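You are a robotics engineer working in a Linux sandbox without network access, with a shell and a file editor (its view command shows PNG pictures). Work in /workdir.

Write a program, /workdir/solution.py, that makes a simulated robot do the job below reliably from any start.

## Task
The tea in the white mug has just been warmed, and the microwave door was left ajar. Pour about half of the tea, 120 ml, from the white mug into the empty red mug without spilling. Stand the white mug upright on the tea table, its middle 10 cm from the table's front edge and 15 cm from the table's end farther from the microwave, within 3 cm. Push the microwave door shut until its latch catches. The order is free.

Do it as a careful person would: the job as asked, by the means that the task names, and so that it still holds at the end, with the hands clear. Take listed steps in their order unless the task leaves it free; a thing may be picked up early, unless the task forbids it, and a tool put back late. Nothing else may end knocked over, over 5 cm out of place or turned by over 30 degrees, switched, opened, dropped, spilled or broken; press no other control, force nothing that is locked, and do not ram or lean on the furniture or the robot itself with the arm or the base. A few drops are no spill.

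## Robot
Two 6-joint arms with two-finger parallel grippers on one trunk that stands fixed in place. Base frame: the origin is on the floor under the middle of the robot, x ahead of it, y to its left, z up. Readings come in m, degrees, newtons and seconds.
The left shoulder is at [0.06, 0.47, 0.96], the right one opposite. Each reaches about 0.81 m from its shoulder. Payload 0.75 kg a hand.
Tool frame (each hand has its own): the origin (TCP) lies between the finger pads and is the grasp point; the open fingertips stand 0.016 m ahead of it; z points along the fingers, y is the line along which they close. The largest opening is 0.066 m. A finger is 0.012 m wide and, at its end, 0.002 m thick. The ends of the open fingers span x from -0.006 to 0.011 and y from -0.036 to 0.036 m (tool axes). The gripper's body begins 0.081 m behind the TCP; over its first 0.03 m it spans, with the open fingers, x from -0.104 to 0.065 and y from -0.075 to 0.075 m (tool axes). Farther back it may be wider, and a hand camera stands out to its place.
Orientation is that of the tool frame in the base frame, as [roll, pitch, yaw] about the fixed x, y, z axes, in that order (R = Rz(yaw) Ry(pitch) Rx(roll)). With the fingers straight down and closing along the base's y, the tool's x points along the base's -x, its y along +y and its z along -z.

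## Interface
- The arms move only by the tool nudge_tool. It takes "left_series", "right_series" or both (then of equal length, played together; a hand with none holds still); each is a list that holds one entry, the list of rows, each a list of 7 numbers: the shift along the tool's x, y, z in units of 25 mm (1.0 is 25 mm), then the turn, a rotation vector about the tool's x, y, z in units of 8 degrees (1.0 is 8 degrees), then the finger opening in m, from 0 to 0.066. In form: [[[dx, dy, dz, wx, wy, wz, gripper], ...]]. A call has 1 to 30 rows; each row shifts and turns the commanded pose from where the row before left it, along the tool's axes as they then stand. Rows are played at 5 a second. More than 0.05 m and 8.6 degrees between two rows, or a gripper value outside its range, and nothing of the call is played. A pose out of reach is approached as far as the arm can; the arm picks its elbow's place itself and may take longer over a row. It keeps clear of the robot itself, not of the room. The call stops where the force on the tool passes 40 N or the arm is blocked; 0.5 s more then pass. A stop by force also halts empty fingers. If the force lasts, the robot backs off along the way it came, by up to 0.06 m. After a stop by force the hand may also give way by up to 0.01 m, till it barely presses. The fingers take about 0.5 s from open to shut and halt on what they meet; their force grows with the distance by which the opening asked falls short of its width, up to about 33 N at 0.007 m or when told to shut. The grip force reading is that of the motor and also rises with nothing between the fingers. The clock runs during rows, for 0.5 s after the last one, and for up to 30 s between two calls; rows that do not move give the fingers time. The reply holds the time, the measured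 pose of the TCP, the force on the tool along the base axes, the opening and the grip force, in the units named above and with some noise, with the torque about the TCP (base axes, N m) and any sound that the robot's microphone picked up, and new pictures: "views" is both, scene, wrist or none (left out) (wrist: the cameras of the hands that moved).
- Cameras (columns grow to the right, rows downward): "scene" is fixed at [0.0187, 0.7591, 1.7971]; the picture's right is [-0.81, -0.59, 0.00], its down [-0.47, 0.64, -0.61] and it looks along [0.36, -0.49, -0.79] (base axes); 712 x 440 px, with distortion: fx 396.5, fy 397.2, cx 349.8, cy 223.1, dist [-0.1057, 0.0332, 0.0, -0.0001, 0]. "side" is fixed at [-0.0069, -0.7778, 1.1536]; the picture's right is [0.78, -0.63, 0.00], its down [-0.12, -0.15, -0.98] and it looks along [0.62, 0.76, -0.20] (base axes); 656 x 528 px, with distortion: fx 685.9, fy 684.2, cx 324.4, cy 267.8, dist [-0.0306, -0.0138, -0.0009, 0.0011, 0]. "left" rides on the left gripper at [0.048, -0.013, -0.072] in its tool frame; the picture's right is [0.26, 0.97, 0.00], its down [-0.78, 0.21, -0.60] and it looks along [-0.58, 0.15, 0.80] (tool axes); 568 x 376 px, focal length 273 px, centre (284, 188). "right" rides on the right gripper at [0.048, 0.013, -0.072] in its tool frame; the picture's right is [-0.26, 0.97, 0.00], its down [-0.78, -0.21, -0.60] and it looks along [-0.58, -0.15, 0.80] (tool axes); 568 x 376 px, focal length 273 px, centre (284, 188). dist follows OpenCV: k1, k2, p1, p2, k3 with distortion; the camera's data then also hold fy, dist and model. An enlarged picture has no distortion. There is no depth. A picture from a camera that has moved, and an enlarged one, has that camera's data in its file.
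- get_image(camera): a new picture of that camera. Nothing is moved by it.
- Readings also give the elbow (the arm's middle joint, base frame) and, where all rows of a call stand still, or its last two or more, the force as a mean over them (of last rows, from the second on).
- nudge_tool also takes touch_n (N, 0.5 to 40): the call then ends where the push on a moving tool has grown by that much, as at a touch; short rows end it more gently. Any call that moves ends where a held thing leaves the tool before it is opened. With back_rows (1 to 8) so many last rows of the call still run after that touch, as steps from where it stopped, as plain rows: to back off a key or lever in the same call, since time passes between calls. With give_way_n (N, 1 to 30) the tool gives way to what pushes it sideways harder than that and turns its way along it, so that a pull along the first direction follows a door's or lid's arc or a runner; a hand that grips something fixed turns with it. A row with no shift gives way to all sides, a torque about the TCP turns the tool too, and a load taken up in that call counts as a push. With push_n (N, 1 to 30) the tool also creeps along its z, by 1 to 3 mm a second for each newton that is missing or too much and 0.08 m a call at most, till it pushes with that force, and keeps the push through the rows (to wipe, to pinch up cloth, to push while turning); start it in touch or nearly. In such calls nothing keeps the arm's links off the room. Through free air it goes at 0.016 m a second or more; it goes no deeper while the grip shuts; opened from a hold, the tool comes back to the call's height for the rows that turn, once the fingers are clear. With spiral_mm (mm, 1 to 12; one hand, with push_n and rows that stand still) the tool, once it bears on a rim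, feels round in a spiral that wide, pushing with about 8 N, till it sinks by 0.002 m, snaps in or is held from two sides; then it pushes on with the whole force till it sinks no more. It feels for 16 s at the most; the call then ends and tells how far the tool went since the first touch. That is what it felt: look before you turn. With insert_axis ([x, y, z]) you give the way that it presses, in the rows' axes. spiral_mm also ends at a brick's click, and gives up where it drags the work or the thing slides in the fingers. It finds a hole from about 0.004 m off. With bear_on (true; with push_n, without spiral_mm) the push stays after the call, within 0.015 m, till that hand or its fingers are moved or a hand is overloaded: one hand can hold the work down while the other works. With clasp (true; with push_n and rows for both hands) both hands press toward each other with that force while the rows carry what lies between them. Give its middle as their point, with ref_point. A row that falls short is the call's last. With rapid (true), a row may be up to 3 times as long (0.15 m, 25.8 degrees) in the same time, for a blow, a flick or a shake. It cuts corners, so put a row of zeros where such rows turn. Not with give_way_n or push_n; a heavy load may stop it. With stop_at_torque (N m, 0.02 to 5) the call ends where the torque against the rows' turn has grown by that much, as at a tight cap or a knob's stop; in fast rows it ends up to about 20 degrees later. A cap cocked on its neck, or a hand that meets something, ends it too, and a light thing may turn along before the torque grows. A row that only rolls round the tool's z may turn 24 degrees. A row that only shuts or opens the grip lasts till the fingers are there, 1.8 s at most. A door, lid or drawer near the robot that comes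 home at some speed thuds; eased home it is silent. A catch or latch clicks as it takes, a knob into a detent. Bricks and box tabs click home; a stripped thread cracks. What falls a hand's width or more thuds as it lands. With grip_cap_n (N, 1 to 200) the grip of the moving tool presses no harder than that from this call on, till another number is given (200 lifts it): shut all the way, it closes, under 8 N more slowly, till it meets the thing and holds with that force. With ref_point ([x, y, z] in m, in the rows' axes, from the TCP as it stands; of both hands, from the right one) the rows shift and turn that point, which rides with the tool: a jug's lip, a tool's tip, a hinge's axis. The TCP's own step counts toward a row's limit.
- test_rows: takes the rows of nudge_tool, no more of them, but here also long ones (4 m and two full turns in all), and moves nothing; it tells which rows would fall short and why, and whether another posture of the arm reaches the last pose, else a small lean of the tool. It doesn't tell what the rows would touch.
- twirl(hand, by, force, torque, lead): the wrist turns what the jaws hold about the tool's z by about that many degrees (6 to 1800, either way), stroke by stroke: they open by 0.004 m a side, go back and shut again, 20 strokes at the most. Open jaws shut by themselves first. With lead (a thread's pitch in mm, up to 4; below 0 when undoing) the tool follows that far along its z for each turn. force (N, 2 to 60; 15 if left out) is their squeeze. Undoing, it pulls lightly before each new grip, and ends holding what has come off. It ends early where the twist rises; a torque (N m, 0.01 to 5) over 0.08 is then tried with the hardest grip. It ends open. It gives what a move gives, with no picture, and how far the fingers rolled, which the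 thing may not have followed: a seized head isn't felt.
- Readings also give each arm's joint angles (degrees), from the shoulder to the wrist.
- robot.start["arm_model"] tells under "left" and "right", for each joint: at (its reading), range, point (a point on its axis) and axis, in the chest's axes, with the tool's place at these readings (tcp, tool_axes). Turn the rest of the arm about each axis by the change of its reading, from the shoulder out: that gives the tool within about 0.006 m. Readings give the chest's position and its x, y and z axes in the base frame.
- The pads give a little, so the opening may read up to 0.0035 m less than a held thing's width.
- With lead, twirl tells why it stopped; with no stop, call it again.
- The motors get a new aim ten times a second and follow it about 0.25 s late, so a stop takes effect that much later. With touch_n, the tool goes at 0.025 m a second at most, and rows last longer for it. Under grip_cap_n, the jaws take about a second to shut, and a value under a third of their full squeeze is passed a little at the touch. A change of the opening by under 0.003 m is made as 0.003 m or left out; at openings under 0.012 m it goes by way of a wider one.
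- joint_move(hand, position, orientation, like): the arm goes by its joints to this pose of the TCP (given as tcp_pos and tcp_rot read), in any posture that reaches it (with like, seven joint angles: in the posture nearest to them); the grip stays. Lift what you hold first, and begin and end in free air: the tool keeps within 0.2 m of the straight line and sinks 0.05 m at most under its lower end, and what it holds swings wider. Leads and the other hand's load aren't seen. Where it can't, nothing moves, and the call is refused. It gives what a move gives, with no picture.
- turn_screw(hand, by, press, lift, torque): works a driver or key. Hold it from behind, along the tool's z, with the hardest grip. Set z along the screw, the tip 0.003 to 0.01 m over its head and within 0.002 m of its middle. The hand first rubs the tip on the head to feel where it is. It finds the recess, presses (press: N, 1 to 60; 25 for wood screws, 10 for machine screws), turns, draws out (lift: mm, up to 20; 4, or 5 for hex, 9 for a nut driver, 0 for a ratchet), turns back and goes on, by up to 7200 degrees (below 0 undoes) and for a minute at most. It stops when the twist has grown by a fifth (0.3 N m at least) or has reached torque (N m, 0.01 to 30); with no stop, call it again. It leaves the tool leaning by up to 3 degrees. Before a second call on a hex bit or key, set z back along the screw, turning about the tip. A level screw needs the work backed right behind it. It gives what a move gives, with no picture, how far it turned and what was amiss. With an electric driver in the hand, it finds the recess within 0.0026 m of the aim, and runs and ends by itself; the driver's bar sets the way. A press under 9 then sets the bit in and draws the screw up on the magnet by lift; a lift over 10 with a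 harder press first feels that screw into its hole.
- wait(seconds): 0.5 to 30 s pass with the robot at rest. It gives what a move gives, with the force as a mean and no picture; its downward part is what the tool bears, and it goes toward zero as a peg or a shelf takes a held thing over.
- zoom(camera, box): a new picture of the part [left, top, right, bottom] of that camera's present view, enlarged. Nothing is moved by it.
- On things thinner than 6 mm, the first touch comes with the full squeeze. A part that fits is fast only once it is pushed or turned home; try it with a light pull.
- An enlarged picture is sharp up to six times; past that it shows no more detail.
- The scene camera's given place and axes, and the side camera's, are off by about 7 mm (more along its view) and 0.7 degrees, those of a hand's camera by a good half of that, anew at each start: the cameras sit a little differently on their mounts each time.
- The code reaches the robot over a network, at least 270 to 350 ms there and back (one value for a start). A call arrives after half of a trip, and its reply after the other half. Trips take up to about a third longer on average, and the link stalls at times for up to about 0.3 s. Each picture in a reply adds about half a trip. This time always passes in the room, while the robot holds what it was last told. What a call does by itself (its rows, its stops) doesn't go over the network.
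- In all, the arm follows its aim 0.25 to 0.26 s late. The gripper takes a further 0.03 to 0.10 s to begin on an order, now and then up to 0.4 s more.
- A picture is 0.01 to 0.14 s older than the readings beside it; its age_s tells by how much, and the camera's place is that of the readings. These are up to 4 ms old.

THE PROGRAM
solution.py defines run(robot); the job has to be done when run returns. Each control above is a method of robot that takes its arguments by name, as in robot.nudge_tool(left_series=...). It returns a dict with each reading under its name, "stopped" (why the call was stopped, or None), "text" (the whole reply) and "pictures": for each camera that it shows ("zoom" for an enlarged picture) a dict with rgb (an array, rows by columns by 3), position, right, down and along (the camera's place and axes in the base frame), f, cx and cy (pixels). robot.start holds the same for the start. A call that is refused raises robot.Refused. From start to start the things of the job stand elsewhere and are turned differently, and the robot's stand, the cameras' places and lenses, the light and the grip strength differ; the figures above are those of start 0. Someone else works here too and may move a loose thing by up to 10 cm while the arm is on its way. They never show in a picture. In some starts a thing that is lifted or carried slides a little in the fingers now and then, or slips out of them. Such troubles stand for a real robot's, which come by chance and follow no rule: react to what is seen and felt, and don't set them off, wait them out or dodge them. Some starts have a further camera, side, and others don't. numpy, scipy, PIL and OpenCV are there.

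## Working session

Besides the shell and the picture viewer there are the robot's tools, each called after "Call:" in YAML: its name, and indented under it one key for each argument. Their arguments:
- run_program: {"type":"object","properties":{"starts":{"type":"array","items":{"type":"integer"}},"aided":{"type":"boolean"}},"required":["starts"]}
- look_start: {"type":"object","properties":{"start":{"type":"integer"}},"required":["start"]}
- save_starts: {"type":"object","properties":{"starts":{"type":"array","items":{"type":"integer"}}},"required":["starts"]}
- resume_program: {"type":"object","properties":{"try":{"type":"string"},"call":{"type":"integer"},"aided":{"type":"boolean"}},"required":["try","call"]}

Start 0 reads:
time: 0.0
left_tcp_pos: [0.3154, 0.7299, 1.0674]
left_tcp_rot: [-178.6, -1.5, -179.9]
left_force: [0.5, -0.5, -0.1]
left_torque: [-0.01, -0.01, -0.02]
left_finger_gap: 0.0659
left_grip_force: 0.0
left_joint angles: [-45.4, 2.4, 0.0, 85.7, -0.1, 94.0, -45.4]
left_elbow: [0.11, 0.521, 1.2567]
right_tcp_pos: [0.2721, -0.1004, 1.0806]
right_tcp_rot: [-179.4, -0.3, -179.8]
right_force: [0.2, 1.1, -0.1]
right_torque: [-0.03, 0.03, 0.03]
right_finger_gap: 0.0659
right_grip_force: 0.1
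right_joint angles: [60.2, 14.3, 0.0, 67.2, 0.0, 99.2, 59.9]
right_elbow: [0.1261, -0.3562, 1.2362]
chest position: [-0.0001, -0.0001, 0.96]
chest axes: [[1.0, 0.0004, 0.0], [-0.0004, 1.0, 0.0], [0.0, 0.0, 1.0]]
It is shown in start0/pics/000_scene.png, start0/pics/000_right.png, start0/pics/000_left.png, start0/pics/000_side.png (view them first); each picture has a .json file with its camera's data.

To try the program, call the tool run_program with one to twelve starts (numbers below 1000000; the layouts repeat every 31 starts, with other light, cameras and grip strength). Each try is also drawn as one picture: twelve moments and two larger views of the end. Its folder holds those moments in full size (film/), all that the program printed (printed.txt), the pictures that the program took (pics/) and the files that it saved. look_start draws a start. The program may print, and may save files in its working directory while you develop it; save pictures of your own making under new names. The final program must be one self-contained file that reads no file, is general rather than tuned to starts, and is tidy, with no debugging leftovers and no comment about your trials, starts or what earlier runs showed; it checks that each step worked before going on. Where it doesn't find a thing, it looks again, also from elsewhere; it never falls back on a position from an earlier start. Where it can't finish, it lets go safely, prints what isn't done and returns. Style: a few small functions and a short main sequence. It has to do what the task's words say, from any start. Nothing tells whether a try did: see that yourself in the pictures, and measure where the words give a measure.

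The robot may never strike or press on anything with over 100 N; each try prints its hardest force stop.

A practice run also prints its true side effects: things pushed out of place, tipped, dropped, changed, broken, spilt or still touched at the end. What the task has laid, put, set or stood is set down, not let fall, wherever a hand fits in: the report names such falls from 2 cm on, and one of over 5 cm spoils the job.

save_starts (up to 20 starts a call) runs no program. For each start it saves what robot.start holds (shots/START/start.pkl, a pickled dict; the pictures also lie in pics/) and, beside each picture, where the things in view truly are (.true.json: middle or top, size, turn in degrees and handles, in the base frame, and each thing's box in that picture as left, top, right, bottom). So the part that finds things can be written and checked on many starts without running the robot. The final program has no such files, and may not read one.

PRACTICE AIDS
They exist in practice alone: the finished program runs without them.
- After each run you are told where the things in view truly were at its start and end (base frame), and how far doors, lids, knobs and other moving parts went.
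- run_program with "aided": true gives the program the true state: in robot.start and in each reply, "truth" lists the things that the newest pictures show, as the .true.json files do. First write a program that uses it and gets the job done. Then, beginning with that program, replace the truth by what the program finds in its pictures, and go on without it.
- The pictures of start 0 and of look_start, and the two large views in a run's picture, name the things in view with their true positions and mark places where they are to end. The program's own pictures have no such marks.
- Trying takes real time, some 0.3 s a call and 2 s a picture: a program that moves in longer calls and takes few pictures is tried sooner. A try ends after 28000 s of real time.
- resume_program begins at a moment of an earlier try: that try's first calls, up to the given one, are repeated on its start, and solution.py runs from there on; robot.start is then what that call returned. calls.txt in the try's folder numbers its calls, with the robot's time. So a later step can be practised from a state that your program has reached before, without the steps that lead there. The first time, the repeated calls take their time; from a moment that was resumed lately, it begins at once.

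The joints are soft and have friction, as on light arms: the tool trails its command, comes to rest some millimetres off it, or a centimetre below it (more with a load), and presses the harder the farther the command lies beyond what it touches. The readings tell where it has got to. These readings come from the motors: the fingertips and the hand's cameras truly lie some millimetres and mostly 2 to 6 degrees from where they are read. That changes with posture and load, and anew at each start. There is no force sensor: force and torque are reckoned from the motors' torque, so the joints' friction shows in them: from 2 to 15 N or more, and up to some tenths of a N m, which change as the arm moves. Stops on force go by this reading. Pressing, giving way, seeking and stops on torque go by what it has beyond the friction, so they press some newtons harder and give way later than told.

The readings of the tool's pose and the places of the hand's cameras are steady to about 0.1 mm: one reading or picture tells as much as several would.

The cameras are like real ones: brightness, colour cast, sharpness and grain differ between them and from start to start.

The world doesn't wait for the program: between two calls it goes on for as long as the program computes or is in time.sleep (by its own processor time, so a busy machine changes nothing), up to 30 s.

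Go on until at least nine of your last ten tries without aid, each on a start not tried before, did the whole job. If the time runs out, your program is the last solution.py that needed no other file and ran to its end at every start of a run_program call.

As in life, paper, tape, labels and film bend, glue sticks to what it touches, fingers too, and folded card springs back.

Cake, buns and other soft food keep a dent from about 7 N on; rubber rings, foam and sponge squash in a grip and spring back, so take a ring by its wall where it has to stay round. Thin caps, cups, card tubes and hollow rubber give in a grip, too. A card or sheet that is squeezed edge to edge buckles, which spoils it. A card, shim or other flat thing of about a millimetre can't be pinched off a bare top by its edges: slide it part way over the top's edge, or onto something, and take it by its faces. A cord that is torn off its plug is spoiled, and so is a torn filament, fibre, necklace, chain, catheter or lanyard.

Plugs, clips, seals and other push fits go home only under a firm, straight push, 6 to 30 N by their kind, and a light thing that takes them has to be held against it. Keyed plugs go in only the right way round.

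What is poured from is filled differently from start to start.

```bash
cd /workdir; ls -laR . | head -50; for f in start0/pics/*.json; do echo $f; cat $f; echo; done; nproc; free -g; python3 -V; pip list 2>/dev/null
```

```text
.:
total 16
drwxr-xr-x  4 agent agent 4096 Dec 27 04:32 .
drwxr-xr-x 22 root  root  4096 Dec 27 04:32 ..
drwxr-xr-x  2 agent agent 4096 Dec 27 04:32 pics
drwxr-xr-x  3 agent agent 4096 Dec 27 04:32 start0

./pics:
total 8
drwxr-xr-x 2 agent agent 4096 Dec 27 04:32 .
drwxr-xr-x 4 agent agent 4096 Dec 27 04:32 ..

./start0:
total 12
drwxr-xr-x 3 agent agent 4096 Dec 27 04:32 .
drwxr-xr-x 4 agent agent 4096 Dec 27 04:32 ..
drwxr-xr-x 2 agent agent 4096 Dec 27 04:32 pics

./start0/pics:
total 1704
drwxr-xr-x 2 agent agent   4096 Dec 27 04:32 .
drwxr-xr-x 3 agent agent   4096 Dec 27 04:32 ..
-rw-r--r-- 1 agent agent    195 Jan  1  1970 000_left.json
-rw-r--r-- 1 agent agent 337509 Jan  1  1970 000_left.png
-rw-r--r-- 1 agent agent    201 Jan  1  1970 000_right.json
-rw-r--r-- 1 agent agent 303421 Jan  1  1970 000_right.png
-rw-r--r-- 1 agent agent    273 Jan  1  1970 000_scene.json
-rw-r--r-- 1 agent agent 526086 Jan  1  1970 000_scene.png
-rw-r--r-- 1 agent agent    280 Jan  1  1970 000_side.json
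-rw-r--r-- 1 agent agent 542314 Jan  1  1970 000_side.png
start0/pics/000_left.json
{"position": [0.268, 0.7186, 1.1413], "right": [-0.2583, 0.966, -0.016], "down": [0.7915, 0.2211, 0.5698], "along": [0.554, 0.1345, -0.8216], "f": 273.3, "cx": 284.0, "cy": 188.0, "age_s": 0.043}
start0/pics/000_right.json
{"position": [0.2239, -0.0868, 1.1534], "right": [0.2514, 0.9678, -0.0104], "down": [0.7806, -0.1965, 0.5933], "along": [0.5722, -0.1573, -0.8049], "f": 273.3, "cx": 284.0, "cy": 188.0, "age_s": 0.026}
start0/pics/000_scene.json
{"position": [0.0187, 0.7591, 1.7971], "right": [-0.8092, -0.5875, 0.0], "down": [-0.466, 0.6418, -0.609], "along": [0.3578, -0.4929, -0.7931], "f": 396.5, "cx": 349.8, "cy": 223.1, "fy": 397.2, "dist": [-0.1057, 0.0332, 0.0, -0.0001, 0], "model": "radial", "age_s": 0.045}
start0/pics/000_side.json
{"position": [-0.0069, -0.7778, 1.1536], "right": [0.7754, -0.6315, 0.0], "down": [-0.1242, -0.1525, -0.9805], "along": [0.6192, 0.7602, -0.1967], "f": 685.9, "cx": 324.4, "cy": 267.8, "fy": 684.2, "dist": [-0.0306, -0.0138, -0.0009, 0.0011, 0], "model": "radial", "age_s": 0.039}
2
               total        used        free      shared  buff/cache   available
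Mem:               3           0           3           0           0           3
Swap:              0           0           0
Python 3.13.15
```

View /workdir/start0/pics/000_scene.png

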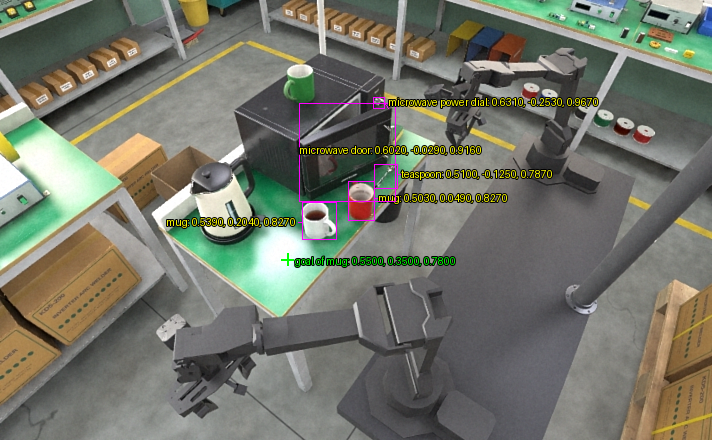

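View /workdir/start0/pics/000_side.png

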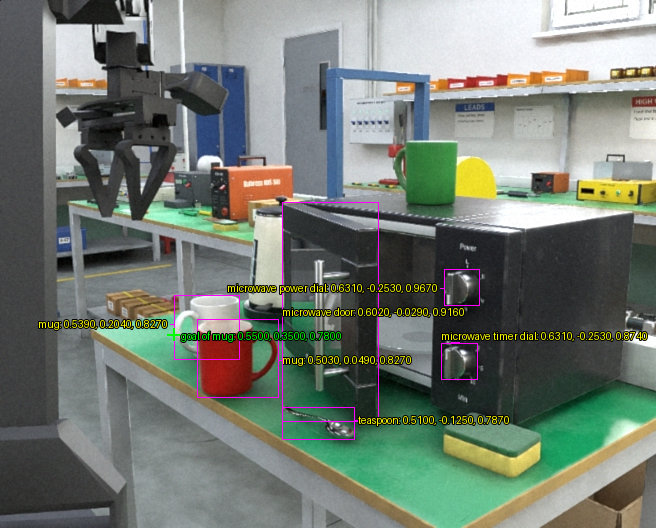

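View /workdir/start0/pics/000_left.png

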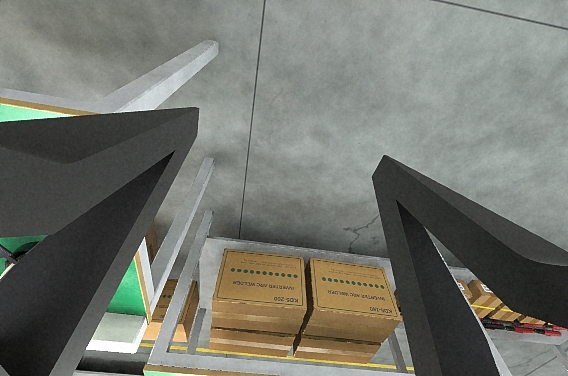

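View /workdir/start0/pics/000_right.png

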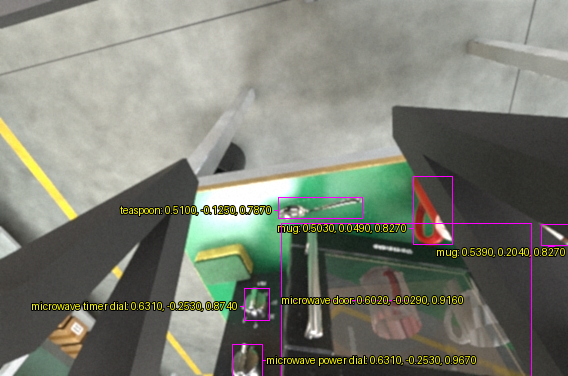

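Call:
save_starts:
  starts: [0,1,2,3,4,5,6,7,8,9,10,11,12,13,14,15,16,17,18,19]

```text
shots/0: start.pkl, pics/000_scene.true.json, pics/000_right.true.json, pics/000_left.true.json, pics/000_side.true.json
shots/1: start.pkl, pics/000_scene.true.json, pics/000_right.true.json, pics/000_left.true.json, pics/000_side.true.json
shots/2: start.pkl, pics/000_scene.true.json, pics/000_right.true.json, pics/000_left.true.json, pics/000_side.true.json
shots/3: start.pkl, pics/000_scene.true.json, pics/000_right.true.json, pics/000_left.true.json, pics/000_side.true.json
shots/4: start.pkl, pics/000_scene.true.json, pics/000_right.true.json, pics/000_left.true.json, pics/000_side.true.json
shots/5: start.pkl, pics/000_scene.true.json, pics/000_right.true.json, pics/000_left.true.json, pics/000_side.true.json
shots/6: start.pkl, pics/000_scene.true.json, pics/000_right.true.json, pics/000_left.true.json, pics/000_side.true.json
shots/7: start.pkl, pics/000_scene.true.json, pics/000_right.true.json, pics/000_left.true.json, pics/000_side.true.json
shots/8: start.pkl, pics/000_scene.true.json, pics/000_right.true.json, pics/000_left.true.json, pics/000_side.true.json
shots/9: start.pkl, pics/000_scene.true.json, pics/000_right.true.json, pics/000_left.true.json, pics/000_side.true.json
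shots/10: start.pkl, pics/000_scene.true.json, pics/000_right.true.json, pics/000_left.true.json, pics/000_side.true.json
shots/11: start.pkl, pics/000_scene.true.json, pics/000_right.true.json, pics/000_left.true.json, pics/000_side.true.json
shots/12: start.pkl, pics/000_scene.true.json, pics/000_right.true.json, pics/000_left.true.json, pics/000_side.true.json
shots/13: start.pkl, pics/000_scene.true.json, pics/000_right.true.json, pics/000_left.true.json, pics/000_side.true.json
shots/14: start.pkl, pics/000_scene.true.json, pics/000_right.true.json, pics/000_left.true.json, pics/000_side.true.json
shots/15: start.pkl, pics/000_scene.true.json, pics/000_right.true.json, pics/000_left.true.json, pics/000_side.true.json
shots/16: start.pkl, pics/000_scene.true.json, pics/000_right.true.json, pics/000_left.true.json, pics/000_side.true.json
shots/17: start.pkl, pics/000_scene.true.json, pics/000_right.true.json, pics/000_left.true.json, pics/000_side.true.json
shots/18: start.pkl, pics/000_scene.true.json, pics/000_right.true.json, pics/000_left.true.json, pics/000_side.true.json
shots/19: start.pkl, pics/000_scene.true.json, pics/000_right.true.json, pics/000_left.true.json, pics/000_side.true.json
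```

```bash
cd /workdir; ls -R shots/0; cat shots/0/pics/*.true.json; python3 -c "
import pickle
d=pickle.load(open('shots/0/start.pkl','rb'))
for k,v in d.items():
    if k=='pictures':
        for c,p in v.items(): print(c,{a:(b if a!='rgb' else b.shape) for a,b in p.items()})
    else: print(k,':',v)
"; python3 -c "
import numpy,scipy,cv2,PIL;print(numpy.__version__,scipy.__version__,cv2.__version__,PIL.__version__)
import matplotlib"
```

```text
shots/0:
pics
start.pkl

shots/0/pics:
000_left.json
000_left.png
000_left.true.json
000_right.json
000_right.png
000_right.true.json
000_scene.json
000_scene.png
000_scene.true.json
000_side.json
000_side.png
000_side.true.json
{"time_s": 0.0, "things": [{"name": "mug", "centre": [0.539, 0.204, 0.827], "size": [0.116, 0.078, 0.095], "yaw": -180.0, "tilt": 0, "foot_top_z": [0.78, 0.875], "handles": [[0.485, 0.204, 0.835]]}, {"name": "mug", "centre": [0.503, 0.049, 0.827], "size": [0.116, 0.078, 0.095], "yaw": -36.0, "tilt": 0, "foot_top_z": [0.78, 0.875], "handles": [[0.547, 0.017, 0.835]]}, {"name": "tea table", "top": [0.56, 0.05, 0.78], "size": [0.84, 0.19], "yaw": 90.0}, {"name": "microwave door", "centre": [0.602, -0.029, 0.916], "handles": [[0.507, -0.138, 0.916]], "moves": "turns", "axis": [0.0, 0.0, -1.0], "pivot": [0.644, 0.128, 0.91], "now": 20.0, "shut_open": [0.0, 100.0]}, {"name": "teaspoon", "centre": [0.51, -0.125, 0.787], "size": [0.14, 0.029, 0.014], "yaw": -90.0, "tilt": 0, "foot_top_z": [0.78, 0.794], "handles": [[0.51, -0.105, 0.787]]}, {"name": "microwave power dial", "centre": [0.631, -0.253, 0.967], "handles": [[0.63, -0.253, 0.967]], "moves": "turns", "axis": [1.0, 0.0, 0.0], "pivot": [0.644, -0.253, 0.967], "now": 180.0, "shut_open": [0.0, 180.0]}, {"name": "microwave timer dial", "centre": [0.631,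 -0.253, 0.874], "handles": [[0.63, -0.253, 0.874]], "moves": "turns", "axis": [1.0, 0.0, 0.0], "pivot": [0.644, -0.253, 0.874], "now": 0.0, "shut_open": [0.0, 300.0]}]}{"time_s": 0.0, "things": [{"name": "mug", "centre": [0.539, 0.204, 0.827], "size": [0.116, 0.078, 0.095], "yaw": -180.0, "tilt": 0, "foot_top_z": [0.78, 0.875], "handles": [[0.485, 0.204, 0.835]], "box": [541, 224, 568, 245]}, {"name": "mug", "centre": [0.503, 0.049, 0.827], "size": [0.116, 0.078, 0.095], "yaw": -36.0, "tilt": 0, "foot_top_z": [0.78, 0.875], "handles": [[0.547, 0.017, 0.835]], "box": [413, 176, 452, 244]}, {"name": "tea table", "top": [0.56, 0.05, 0.78], "size": [0.84, 0.19], "yaw": 90.0}, {"name": "microwave door", "centre": [0.602, -0.029, 0.916], "handles": [[0.507, -0.138, 0.916]], "moves": "turns", "axis": [0.0, 0.0, -1.0], "pivot": [0.644, 0.128, 0.91], "now": 20.0, "shut_open": [0.0, 100.0], "box": [281, 223, 531, 376]}, {"name": "teaspoon", "centre": [0.51, -0.125, 0.787], "size": [0.14, 0.029, 0.014], "yaw": -90.0, "tilt": 0, "foot_top_z": [0.78, 0.794], "handles": [[0.51, -0.105, 0.787]], "box": [278, 197, 362, 218]}, {"name": "microwave power dial", "centre": [0.631, -0.253, 0.967], "handles": [[0.63, -0.253, 0.967]], "moves": "turns", "axis": [1.0, 0.0, 0.0], "pivot": [0.644, -0.253, 0.967], "now": 180.0, "shut_open": [0.0, 180.0], "box": [232, 344, 262, 376]}, {"name": "microwave timer dial", "centre": [0.631, -0.253, 0.874], "handles": [[0.63, -0.253, 0.874]], "moves": "turns", "axis": [1.0, 0.0, 0.0], "pivot": [0.644, -0.253, 0.874], "now": 0.0, "shut_open": [0.0, 300.0], "box": [244, 288, 269, 320]}]}{"time_s": 0.0, "things": [{"name": "mug", "centre": [0.539, 0.204, 0.827], "size": [0.116, 0.078, 0.095], "yaw": -180.0, "tilt": 0, "foot_top_z": [0.78, 0.875], "handles": [[0.485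, 0.204, 0.835]], "box": [302, 202, 336, 239]}, {"name": "mug", "centre": [0.503, 0.049, 0.827], "size": [0.116, 0.078, 0.095], "yaw": -36.0, "tilt": 0, "foot_top_z": [0.78, 0.875], "handles": [[0.547, 0.017, 0.835]], "box": [348, 181, 374, 220]}, {"name": "tea table", "top": [0.56, 0.05, 0.78], "size": [0.84, 0.19], "yaw": 90.0}, {"name": "microwave door", "centre": [0.602, -0.029, 0.916], "handles": [[0.507, -0.138, 0.916]], "moves": "turns", "axis": [0.0, 0.0, -1.0], "pivot": [0.644, 0.128, 0.91], "now": 20.0, "shut_open": [0.0, 100.0], "box": [299, 103, 395, 201]}, {"name": "teaspoon", "centre": [0.51, -0.125, 0.787], "size": [0.14, 0.029, 0.014], "yaw": -90.0, "tilt": 0, "foot_top_z": [0.78, 0.794], "handles": [[0.51, -0.105, 0.787]], "box": [374, 164, 397, 188]}, {"name": "microwave power dial", "centre": [0.631, -0.253, 0.967], "handles": [[0.63, -0.253, 0.967]], "moves": "turns", "axis": [1.0, 0.0, 0.0], "pivot": [0.644, -0.253, 0.967], "now": 180.0, "shut_open": [0.0, 180.0], "box": [373, 97, 384, 108]}, {"name": "microwave timer dial", "centre": [0.631, -0.253, 0.874], "handles": [[0.63, -0.253, 0.874]], "moves": "turns", "axis": [1.0, 0.0, 0.0], "pivot": [0.644, -0.253, 0.874], "now": 0.0, "shut_open": [0.0, 300.0]}]}{"time_s": 0.0, "things": [{"name": "mug", "centre": [0.539, 0.204, 0.827], "size": [0.116, 0.078, 0.095], "yaw": -180.0, "tilt": 0, "foot_top_z": [0.78, 0.875], "handles": [[0.485, 0.204, 0.835]], "box": [174, 295, 239, 359]}, {"name": "mug", "centre": [0.503, 0.049, 0.827], "size": [0.116, 0.078, 0.095], "yaw": -36.0, "tilt": 0, "foot_top_z": [0.78, 0.875], "handles": [[0.547, 0.017, 0.835]], "box": [197, 319, 278, 397]}, {"name": "tea table", "top": [0.56, 0.05, 0.78], "size": [0.84, 0.19], "yaw": 90.0}, {"name": "microwave door", "centre": [0.602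, -0.029, 0.916], "handles": [[0.507, -0.138, 0.916]], "moves": "turns", "axis": [0.0, 0.0, -1.0], "pivot": [0.644, 0.128, 0.91], "now": 20.0, "shut_open": [0.0, 100.0], "box": [282, 202, 378, 421]}, {"name": "teaspoon", "centre": [0.51, -0.125, 0.787], "size": [0.14, 0.029, 0.014], "yaw": -90.0, "tilt": 0, "foot_top_z": [0.78, 0.794], "handles": [[0.51, -0.105, 0.787]], "box": [282, 407, 354, 439]}, {"name": "microwave power dial", "centre": [0.631, -0.253, 0.967], "handles": [[0.63, -0.253, 0.967]], "moves": "turns", "axis": [1.0, 0.0, 0.0], "pivot": [0.644, -0.253, 0.967], "now": 180.0, "shut_open": [0.0, 180.0], "box": [444, 269, 479, 305]}, {"name": "microwave timer dial", "centre": [0.631, -0.253, 0.874], "handles": [[0.63, -0.253, 0.874]], "moves": "turns", "axis": [1.0, 0.0, 0.0], "pivot": [0.644, -0.253, 0.874], "now": 0.0, "shut_open": [0.0, 300.0], "box": [441, 343, 477, 379]}]}stopped : None
text : time: 0.0
left_tcp_pos: [0.3154, 0.7299, 1.0674]
left_tcp_rot: [-178.6, -1.5, -179.9]
left_force: [0.5, -0.5, -0.1]
left_torque: [-0.01, -0.01, -0.02]
left_finger_gap: 0.0659
left_grip_force: 0.0
left_joint angles: [-45.4, 2.4, 0.0, 85.7, -0.1, 94.0, -45.4]
left_elbow: [0.11, 0.521, 1.2567]
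right_tcp_pos: [0.2721, -0.1004, 1.0806]
right_tcp_rot: [-179.4, -0.3, -179.8]
right_force: [0.2, 1.1, -0.1]
right_torque: [-0.03, 0.03, 0.03]
right_finger_gap: 0.0659
right_grip_force: 0.1
right_joint angles: [60.2, 14.3, 0.0, 67.2, 0.0, 99.2, 59.9]
right_elbow: [0.1261, -0.3562, 1.2362]
chest position: [-0.0001, -0.0001, 0.96]
chest axes: [[1.0, 0.0004, 0.0], [-0.0004, 1.0, 0.0], [0.0, 0.0, 1.0]]
time : 0.0
left_tcp_pos : [0.3154, 0.7299, 1.0674]
left_tcp_rot : [-178.6, -1.5, -179.9]
left_force : [0.5, -0.5, -0.1]
left_torque : [-0.01, -0.01, -0.02]
left_finger_gap : 0.0659
left_grip_force : 0.0
left_joint angles : [-45.4, 2.4, 0.0, 85.7, -0.1, 94.0, -45.4]
left_elbow : [0.11, 0.521, 1.2567]
right_tcp_pos : [0.2721, -0.1004, 1.0806]
right_tcp_rot : [-179.4, -0.3, -179.8]
right_force : [0.2, 1.1, -0.1]
right_torque : [-0.03, 0.03, 0.03]
right_finger_gap : 0.0659
right_grip_force : 0.1
right_joint angles : [60.2, 14.3, 0.0, 67.2, 0.0, 99.2, 59.9]
right_elbow : [0.1261, -0.3562, 1.2362]
chest position : [-0.0001, -0.0001, 0.96]
chest axes : [[1.0, 0.0004, 0.0], [-0.0004, 1.0, 0.0], [0.0, 0.0, 1.0]]
scene {'position': array([0.0187, 0.7591, 1.7971]), 'right': array([-0.8092, -0.5875,  0.    ]), 'down': array([-0.466 ,  0.6418, -0.609 ]), 'along': array([ 0.3578, -0.4929, -0.7931]), 'f': 396.5, 'cx': 349.8, 'cy': 223.1, 'fy': 397.2, 'dist': array([-1.057e-01,  3.320e-02,  0.000e+00, -1.000e-04,  0.000e+00]), 'model': 'radial', 'age_s': 0.045, 'rgb': (440, 712, 3)}
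right {'position': array([ 0.2239, -0.0868,  1.1534]), 'right': array([ 0.2514,  0.9678, -0.0104]), 'down': array([ 0.7806, -0.1965,  0.5933]), 'along': array([ 0.5722, -0.1573, -0.8049]), 'f': 273.3, 'cx': 284.0, 'cy': 188.0, 'age_s': 0.026, 'rgb': (376, 568, 3)}
left {'position': array([0.268 , 0.7186, 1.1413]), 'right': array([-0.2583,  0.966 , -0.016 ]), 'down': array([0.7915, 0.2211, 0.5698]), 'along': array([ 0.554 ,  0.1345, -0.8216]), 'f': 273.3, 'cx': 284.0, 'cy': 188.0, 'age_s': 0.043, 'rgb': (376, 568, 3)}
side {'position': array([-0.0069, -0.7778,  1.1536]), 'right': array([ 0.7754, -0.6315,  0.    ]), 'down': array([-0.1242, -0.1525, -0.9805]), 'along': array([ 0.6192,  0.7602, -0.1967]), 'f': 685.9, 'cx': 324.4, 'cy': 267.8, 'fy': 684.2, 'dist': array([-0.0306, -0.0138, -0.0009,  0.0011,  0.    ]), 'model': 'radial', 'age_s': 0.039, 'rgb': (528, 656, 3)}
arm_model : {'left': {'at': [-45.42, 2.4, 0.0, 85.68, -0.11, 94.04, -45.41], 'range': [[-175.0, 175.0], [-104.0, 70.0], [0.0, 0.0], [2.0, 178.0], [-175.0, 175.0], [-105.0, 126.0], [-175.0, 175.0]], 'point': [[0.06, 0.47, -0.048], [0.06, 0.47, 0.0], [0.06, 0.47, 0.0], [0.1106, 0.5213, 0.2972], [0.2509, 0.6637, 0.304], [0.321, 0.7349, 0.3073], [0.3182, 0.7323, 0.2026]], 'axis': [[0.0, 0.0, -1.0], [-0.7123, 0.7019, 0.0], [0.0, 0.0, 0.0], [-0.7123, 0.7019, 0.0], [-0.7015, -0.7119, -0.0336], [-0.7123, 0.7018, 0.002], [0.0273, 0.0249, 0.9993]], 'slides': [False, False, False, False, False, False, False], 'tcp': [0.3156, 0.7299, 0.1077], 'tool_axes': [[-0.9996, -0.0008, 0.0265], [-0.0015, 0.9997, -0.0249], [-0.0265, -0.0249, -0.9993]]}, 'right': {'at': [60.15, 14.28, 0.0, 67.21, 0.03, 99.17, 59.89], 'range': [[-175.0, 175.0], [-104.0, 70.0], [0.0, 0.0], [2.0, 178.0], [-175.0, 175.0], [-105.0, 126.0], [-175.0, 175.0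]], 'point': [[0.06, -0.47, -0.0481], [0.06, -0.47, 0.0], [0.06, -0.47, 0.0], [0.1256, -0.3558, 0.276], [0.224, -0.1842, 0.3056], [0.2732, -0.0984, 0.3204], [0.2726, -0.0994, 0.2157]], 'axis': [[0.0, 0.0, 1.0], [-0.8673, 0.4977, 0.0], [0.0, 0.0, 0.0], [-0.8673, 0.4977, 0.0], [0.4922, 0.8578, 0.148], [-0.8674, 0.4977, 0.0005], [-0.0062, -0.0097, -0.9999]], 'slides': [False, False, False, False, False, False, False], 'tcp': [0.2721, -0.1004, 0.1207], 'tool_axes': [[-1.0, -0.0038, 0.0054], [-0.0039, 0.9999, -0.0097], [-0.0054, -0.0097, -0.9999]]}}
2.3.5 1.16.1 4.12.0 12.3.0Traceback (most recent call last):
  File "<string>", line 3, in <module>
    import matplotlib
ModuleNotFoundError: No module named 'matplotlib'
```

Call:
save_starts:
  starts: [20,21,22,23,24,25,26,27,28,29,30,31,32,33,34,35,36,37,38,39]

```text
shots/20: start.pkl, pics/000_scene.true.json, pics/000_right.true.json, pics/000_left.true.json, pics/000_side.true.json
shots/21: start.pkl, pics/000_scene.true.json, pics/000_right.true.json, pics/000_left.true.json, pics/000_side.true.json
shots/22: start.pkl, pics/000_scene.true.json, pics/000_right.true.json, pics/000_left.true.json, pics/000_side.true.json
shots/23: start.pkl, pics/000_scene.true.json, pics/000_right.true.json, pics/000_left.true.json, pics/000_side.true.json
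shots/24: start.pkl, pics/000_scene.true.json, pics/000_right.true.json, pics/000_left.true.json, pics/000_side.true.json
shots/25: start.pkl, pics/000_scene.true.json, pics/000_right.true.json, pics/000_left.true.json, pics/000_side.true.json
shots/26: start.pkl, pics/000_scene.true.json, pics/000_right.true.json, pics/000_left.true.json, pics/000_side.true.json
shots/27: start.pkl, pics/000_scene.true.json, pics/000_right.true.json, pics/000_left.true.json, pics/000_side.true.json
shots/28: start.pkl, pics/000_scene.true.json, pics/000_right.true.json, pics/000_left.true.json, pics/000_side.true.json
shots/29: start.pkl, pics/000_scene.true.json, pics/000_right.true.json, pics/000_left.true.json, pics/000_side.true.json
shots/30: start.pkl, pics/000_scene.true.json, pics/000_right.true.json, pics/000_left.true.json, pics/000_side.true.json
shots/31: start.pkl, pics/000_scene.true.json, pics/000_right.true.json, pics/000_left.true.json, pics/000_side.true.json
shots/32: start.pkl, pics/000_scene.true.json, pics/000_right.true.json, pics/000_left.true.json, pics/000_side.true.json
shots/33: start.pkl, pics/000_scene.true.json, pics/000_right.true.json, pics/000_left.true.json, pics/000_side.true.json
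shots/34: start.pkl, pics/000_scene.true.json, pics/000_right.true.json, pics/000_left.true.json, pics/000_side.true.json
shots/35: start.pkl, pics/000_scene.true.json, pics/000_right.true.json, pics/000_left.true.json, pics/000_side.true.json
shots/36: start.pkl, pics/000_scene.true.json, pics/000_right.true.json, pics/000_left.true.json, pics/000_side.true.json
shots/37: start.pkl, pics/000_scene.true.json, pics/000_right.true.json, pics/000_left.true.json, pics/000_side.true.json
shots/38: start.pkl, pics/000_scene.true.json, pics/000_right.true.json, pics/000_left.true.json, pics/000_side.true.json
shots/39: start.pkl, pics/000_scene.true.json, pics/000_right.true.json, pics/000_left.true.json, pics/000_side.true.json
```

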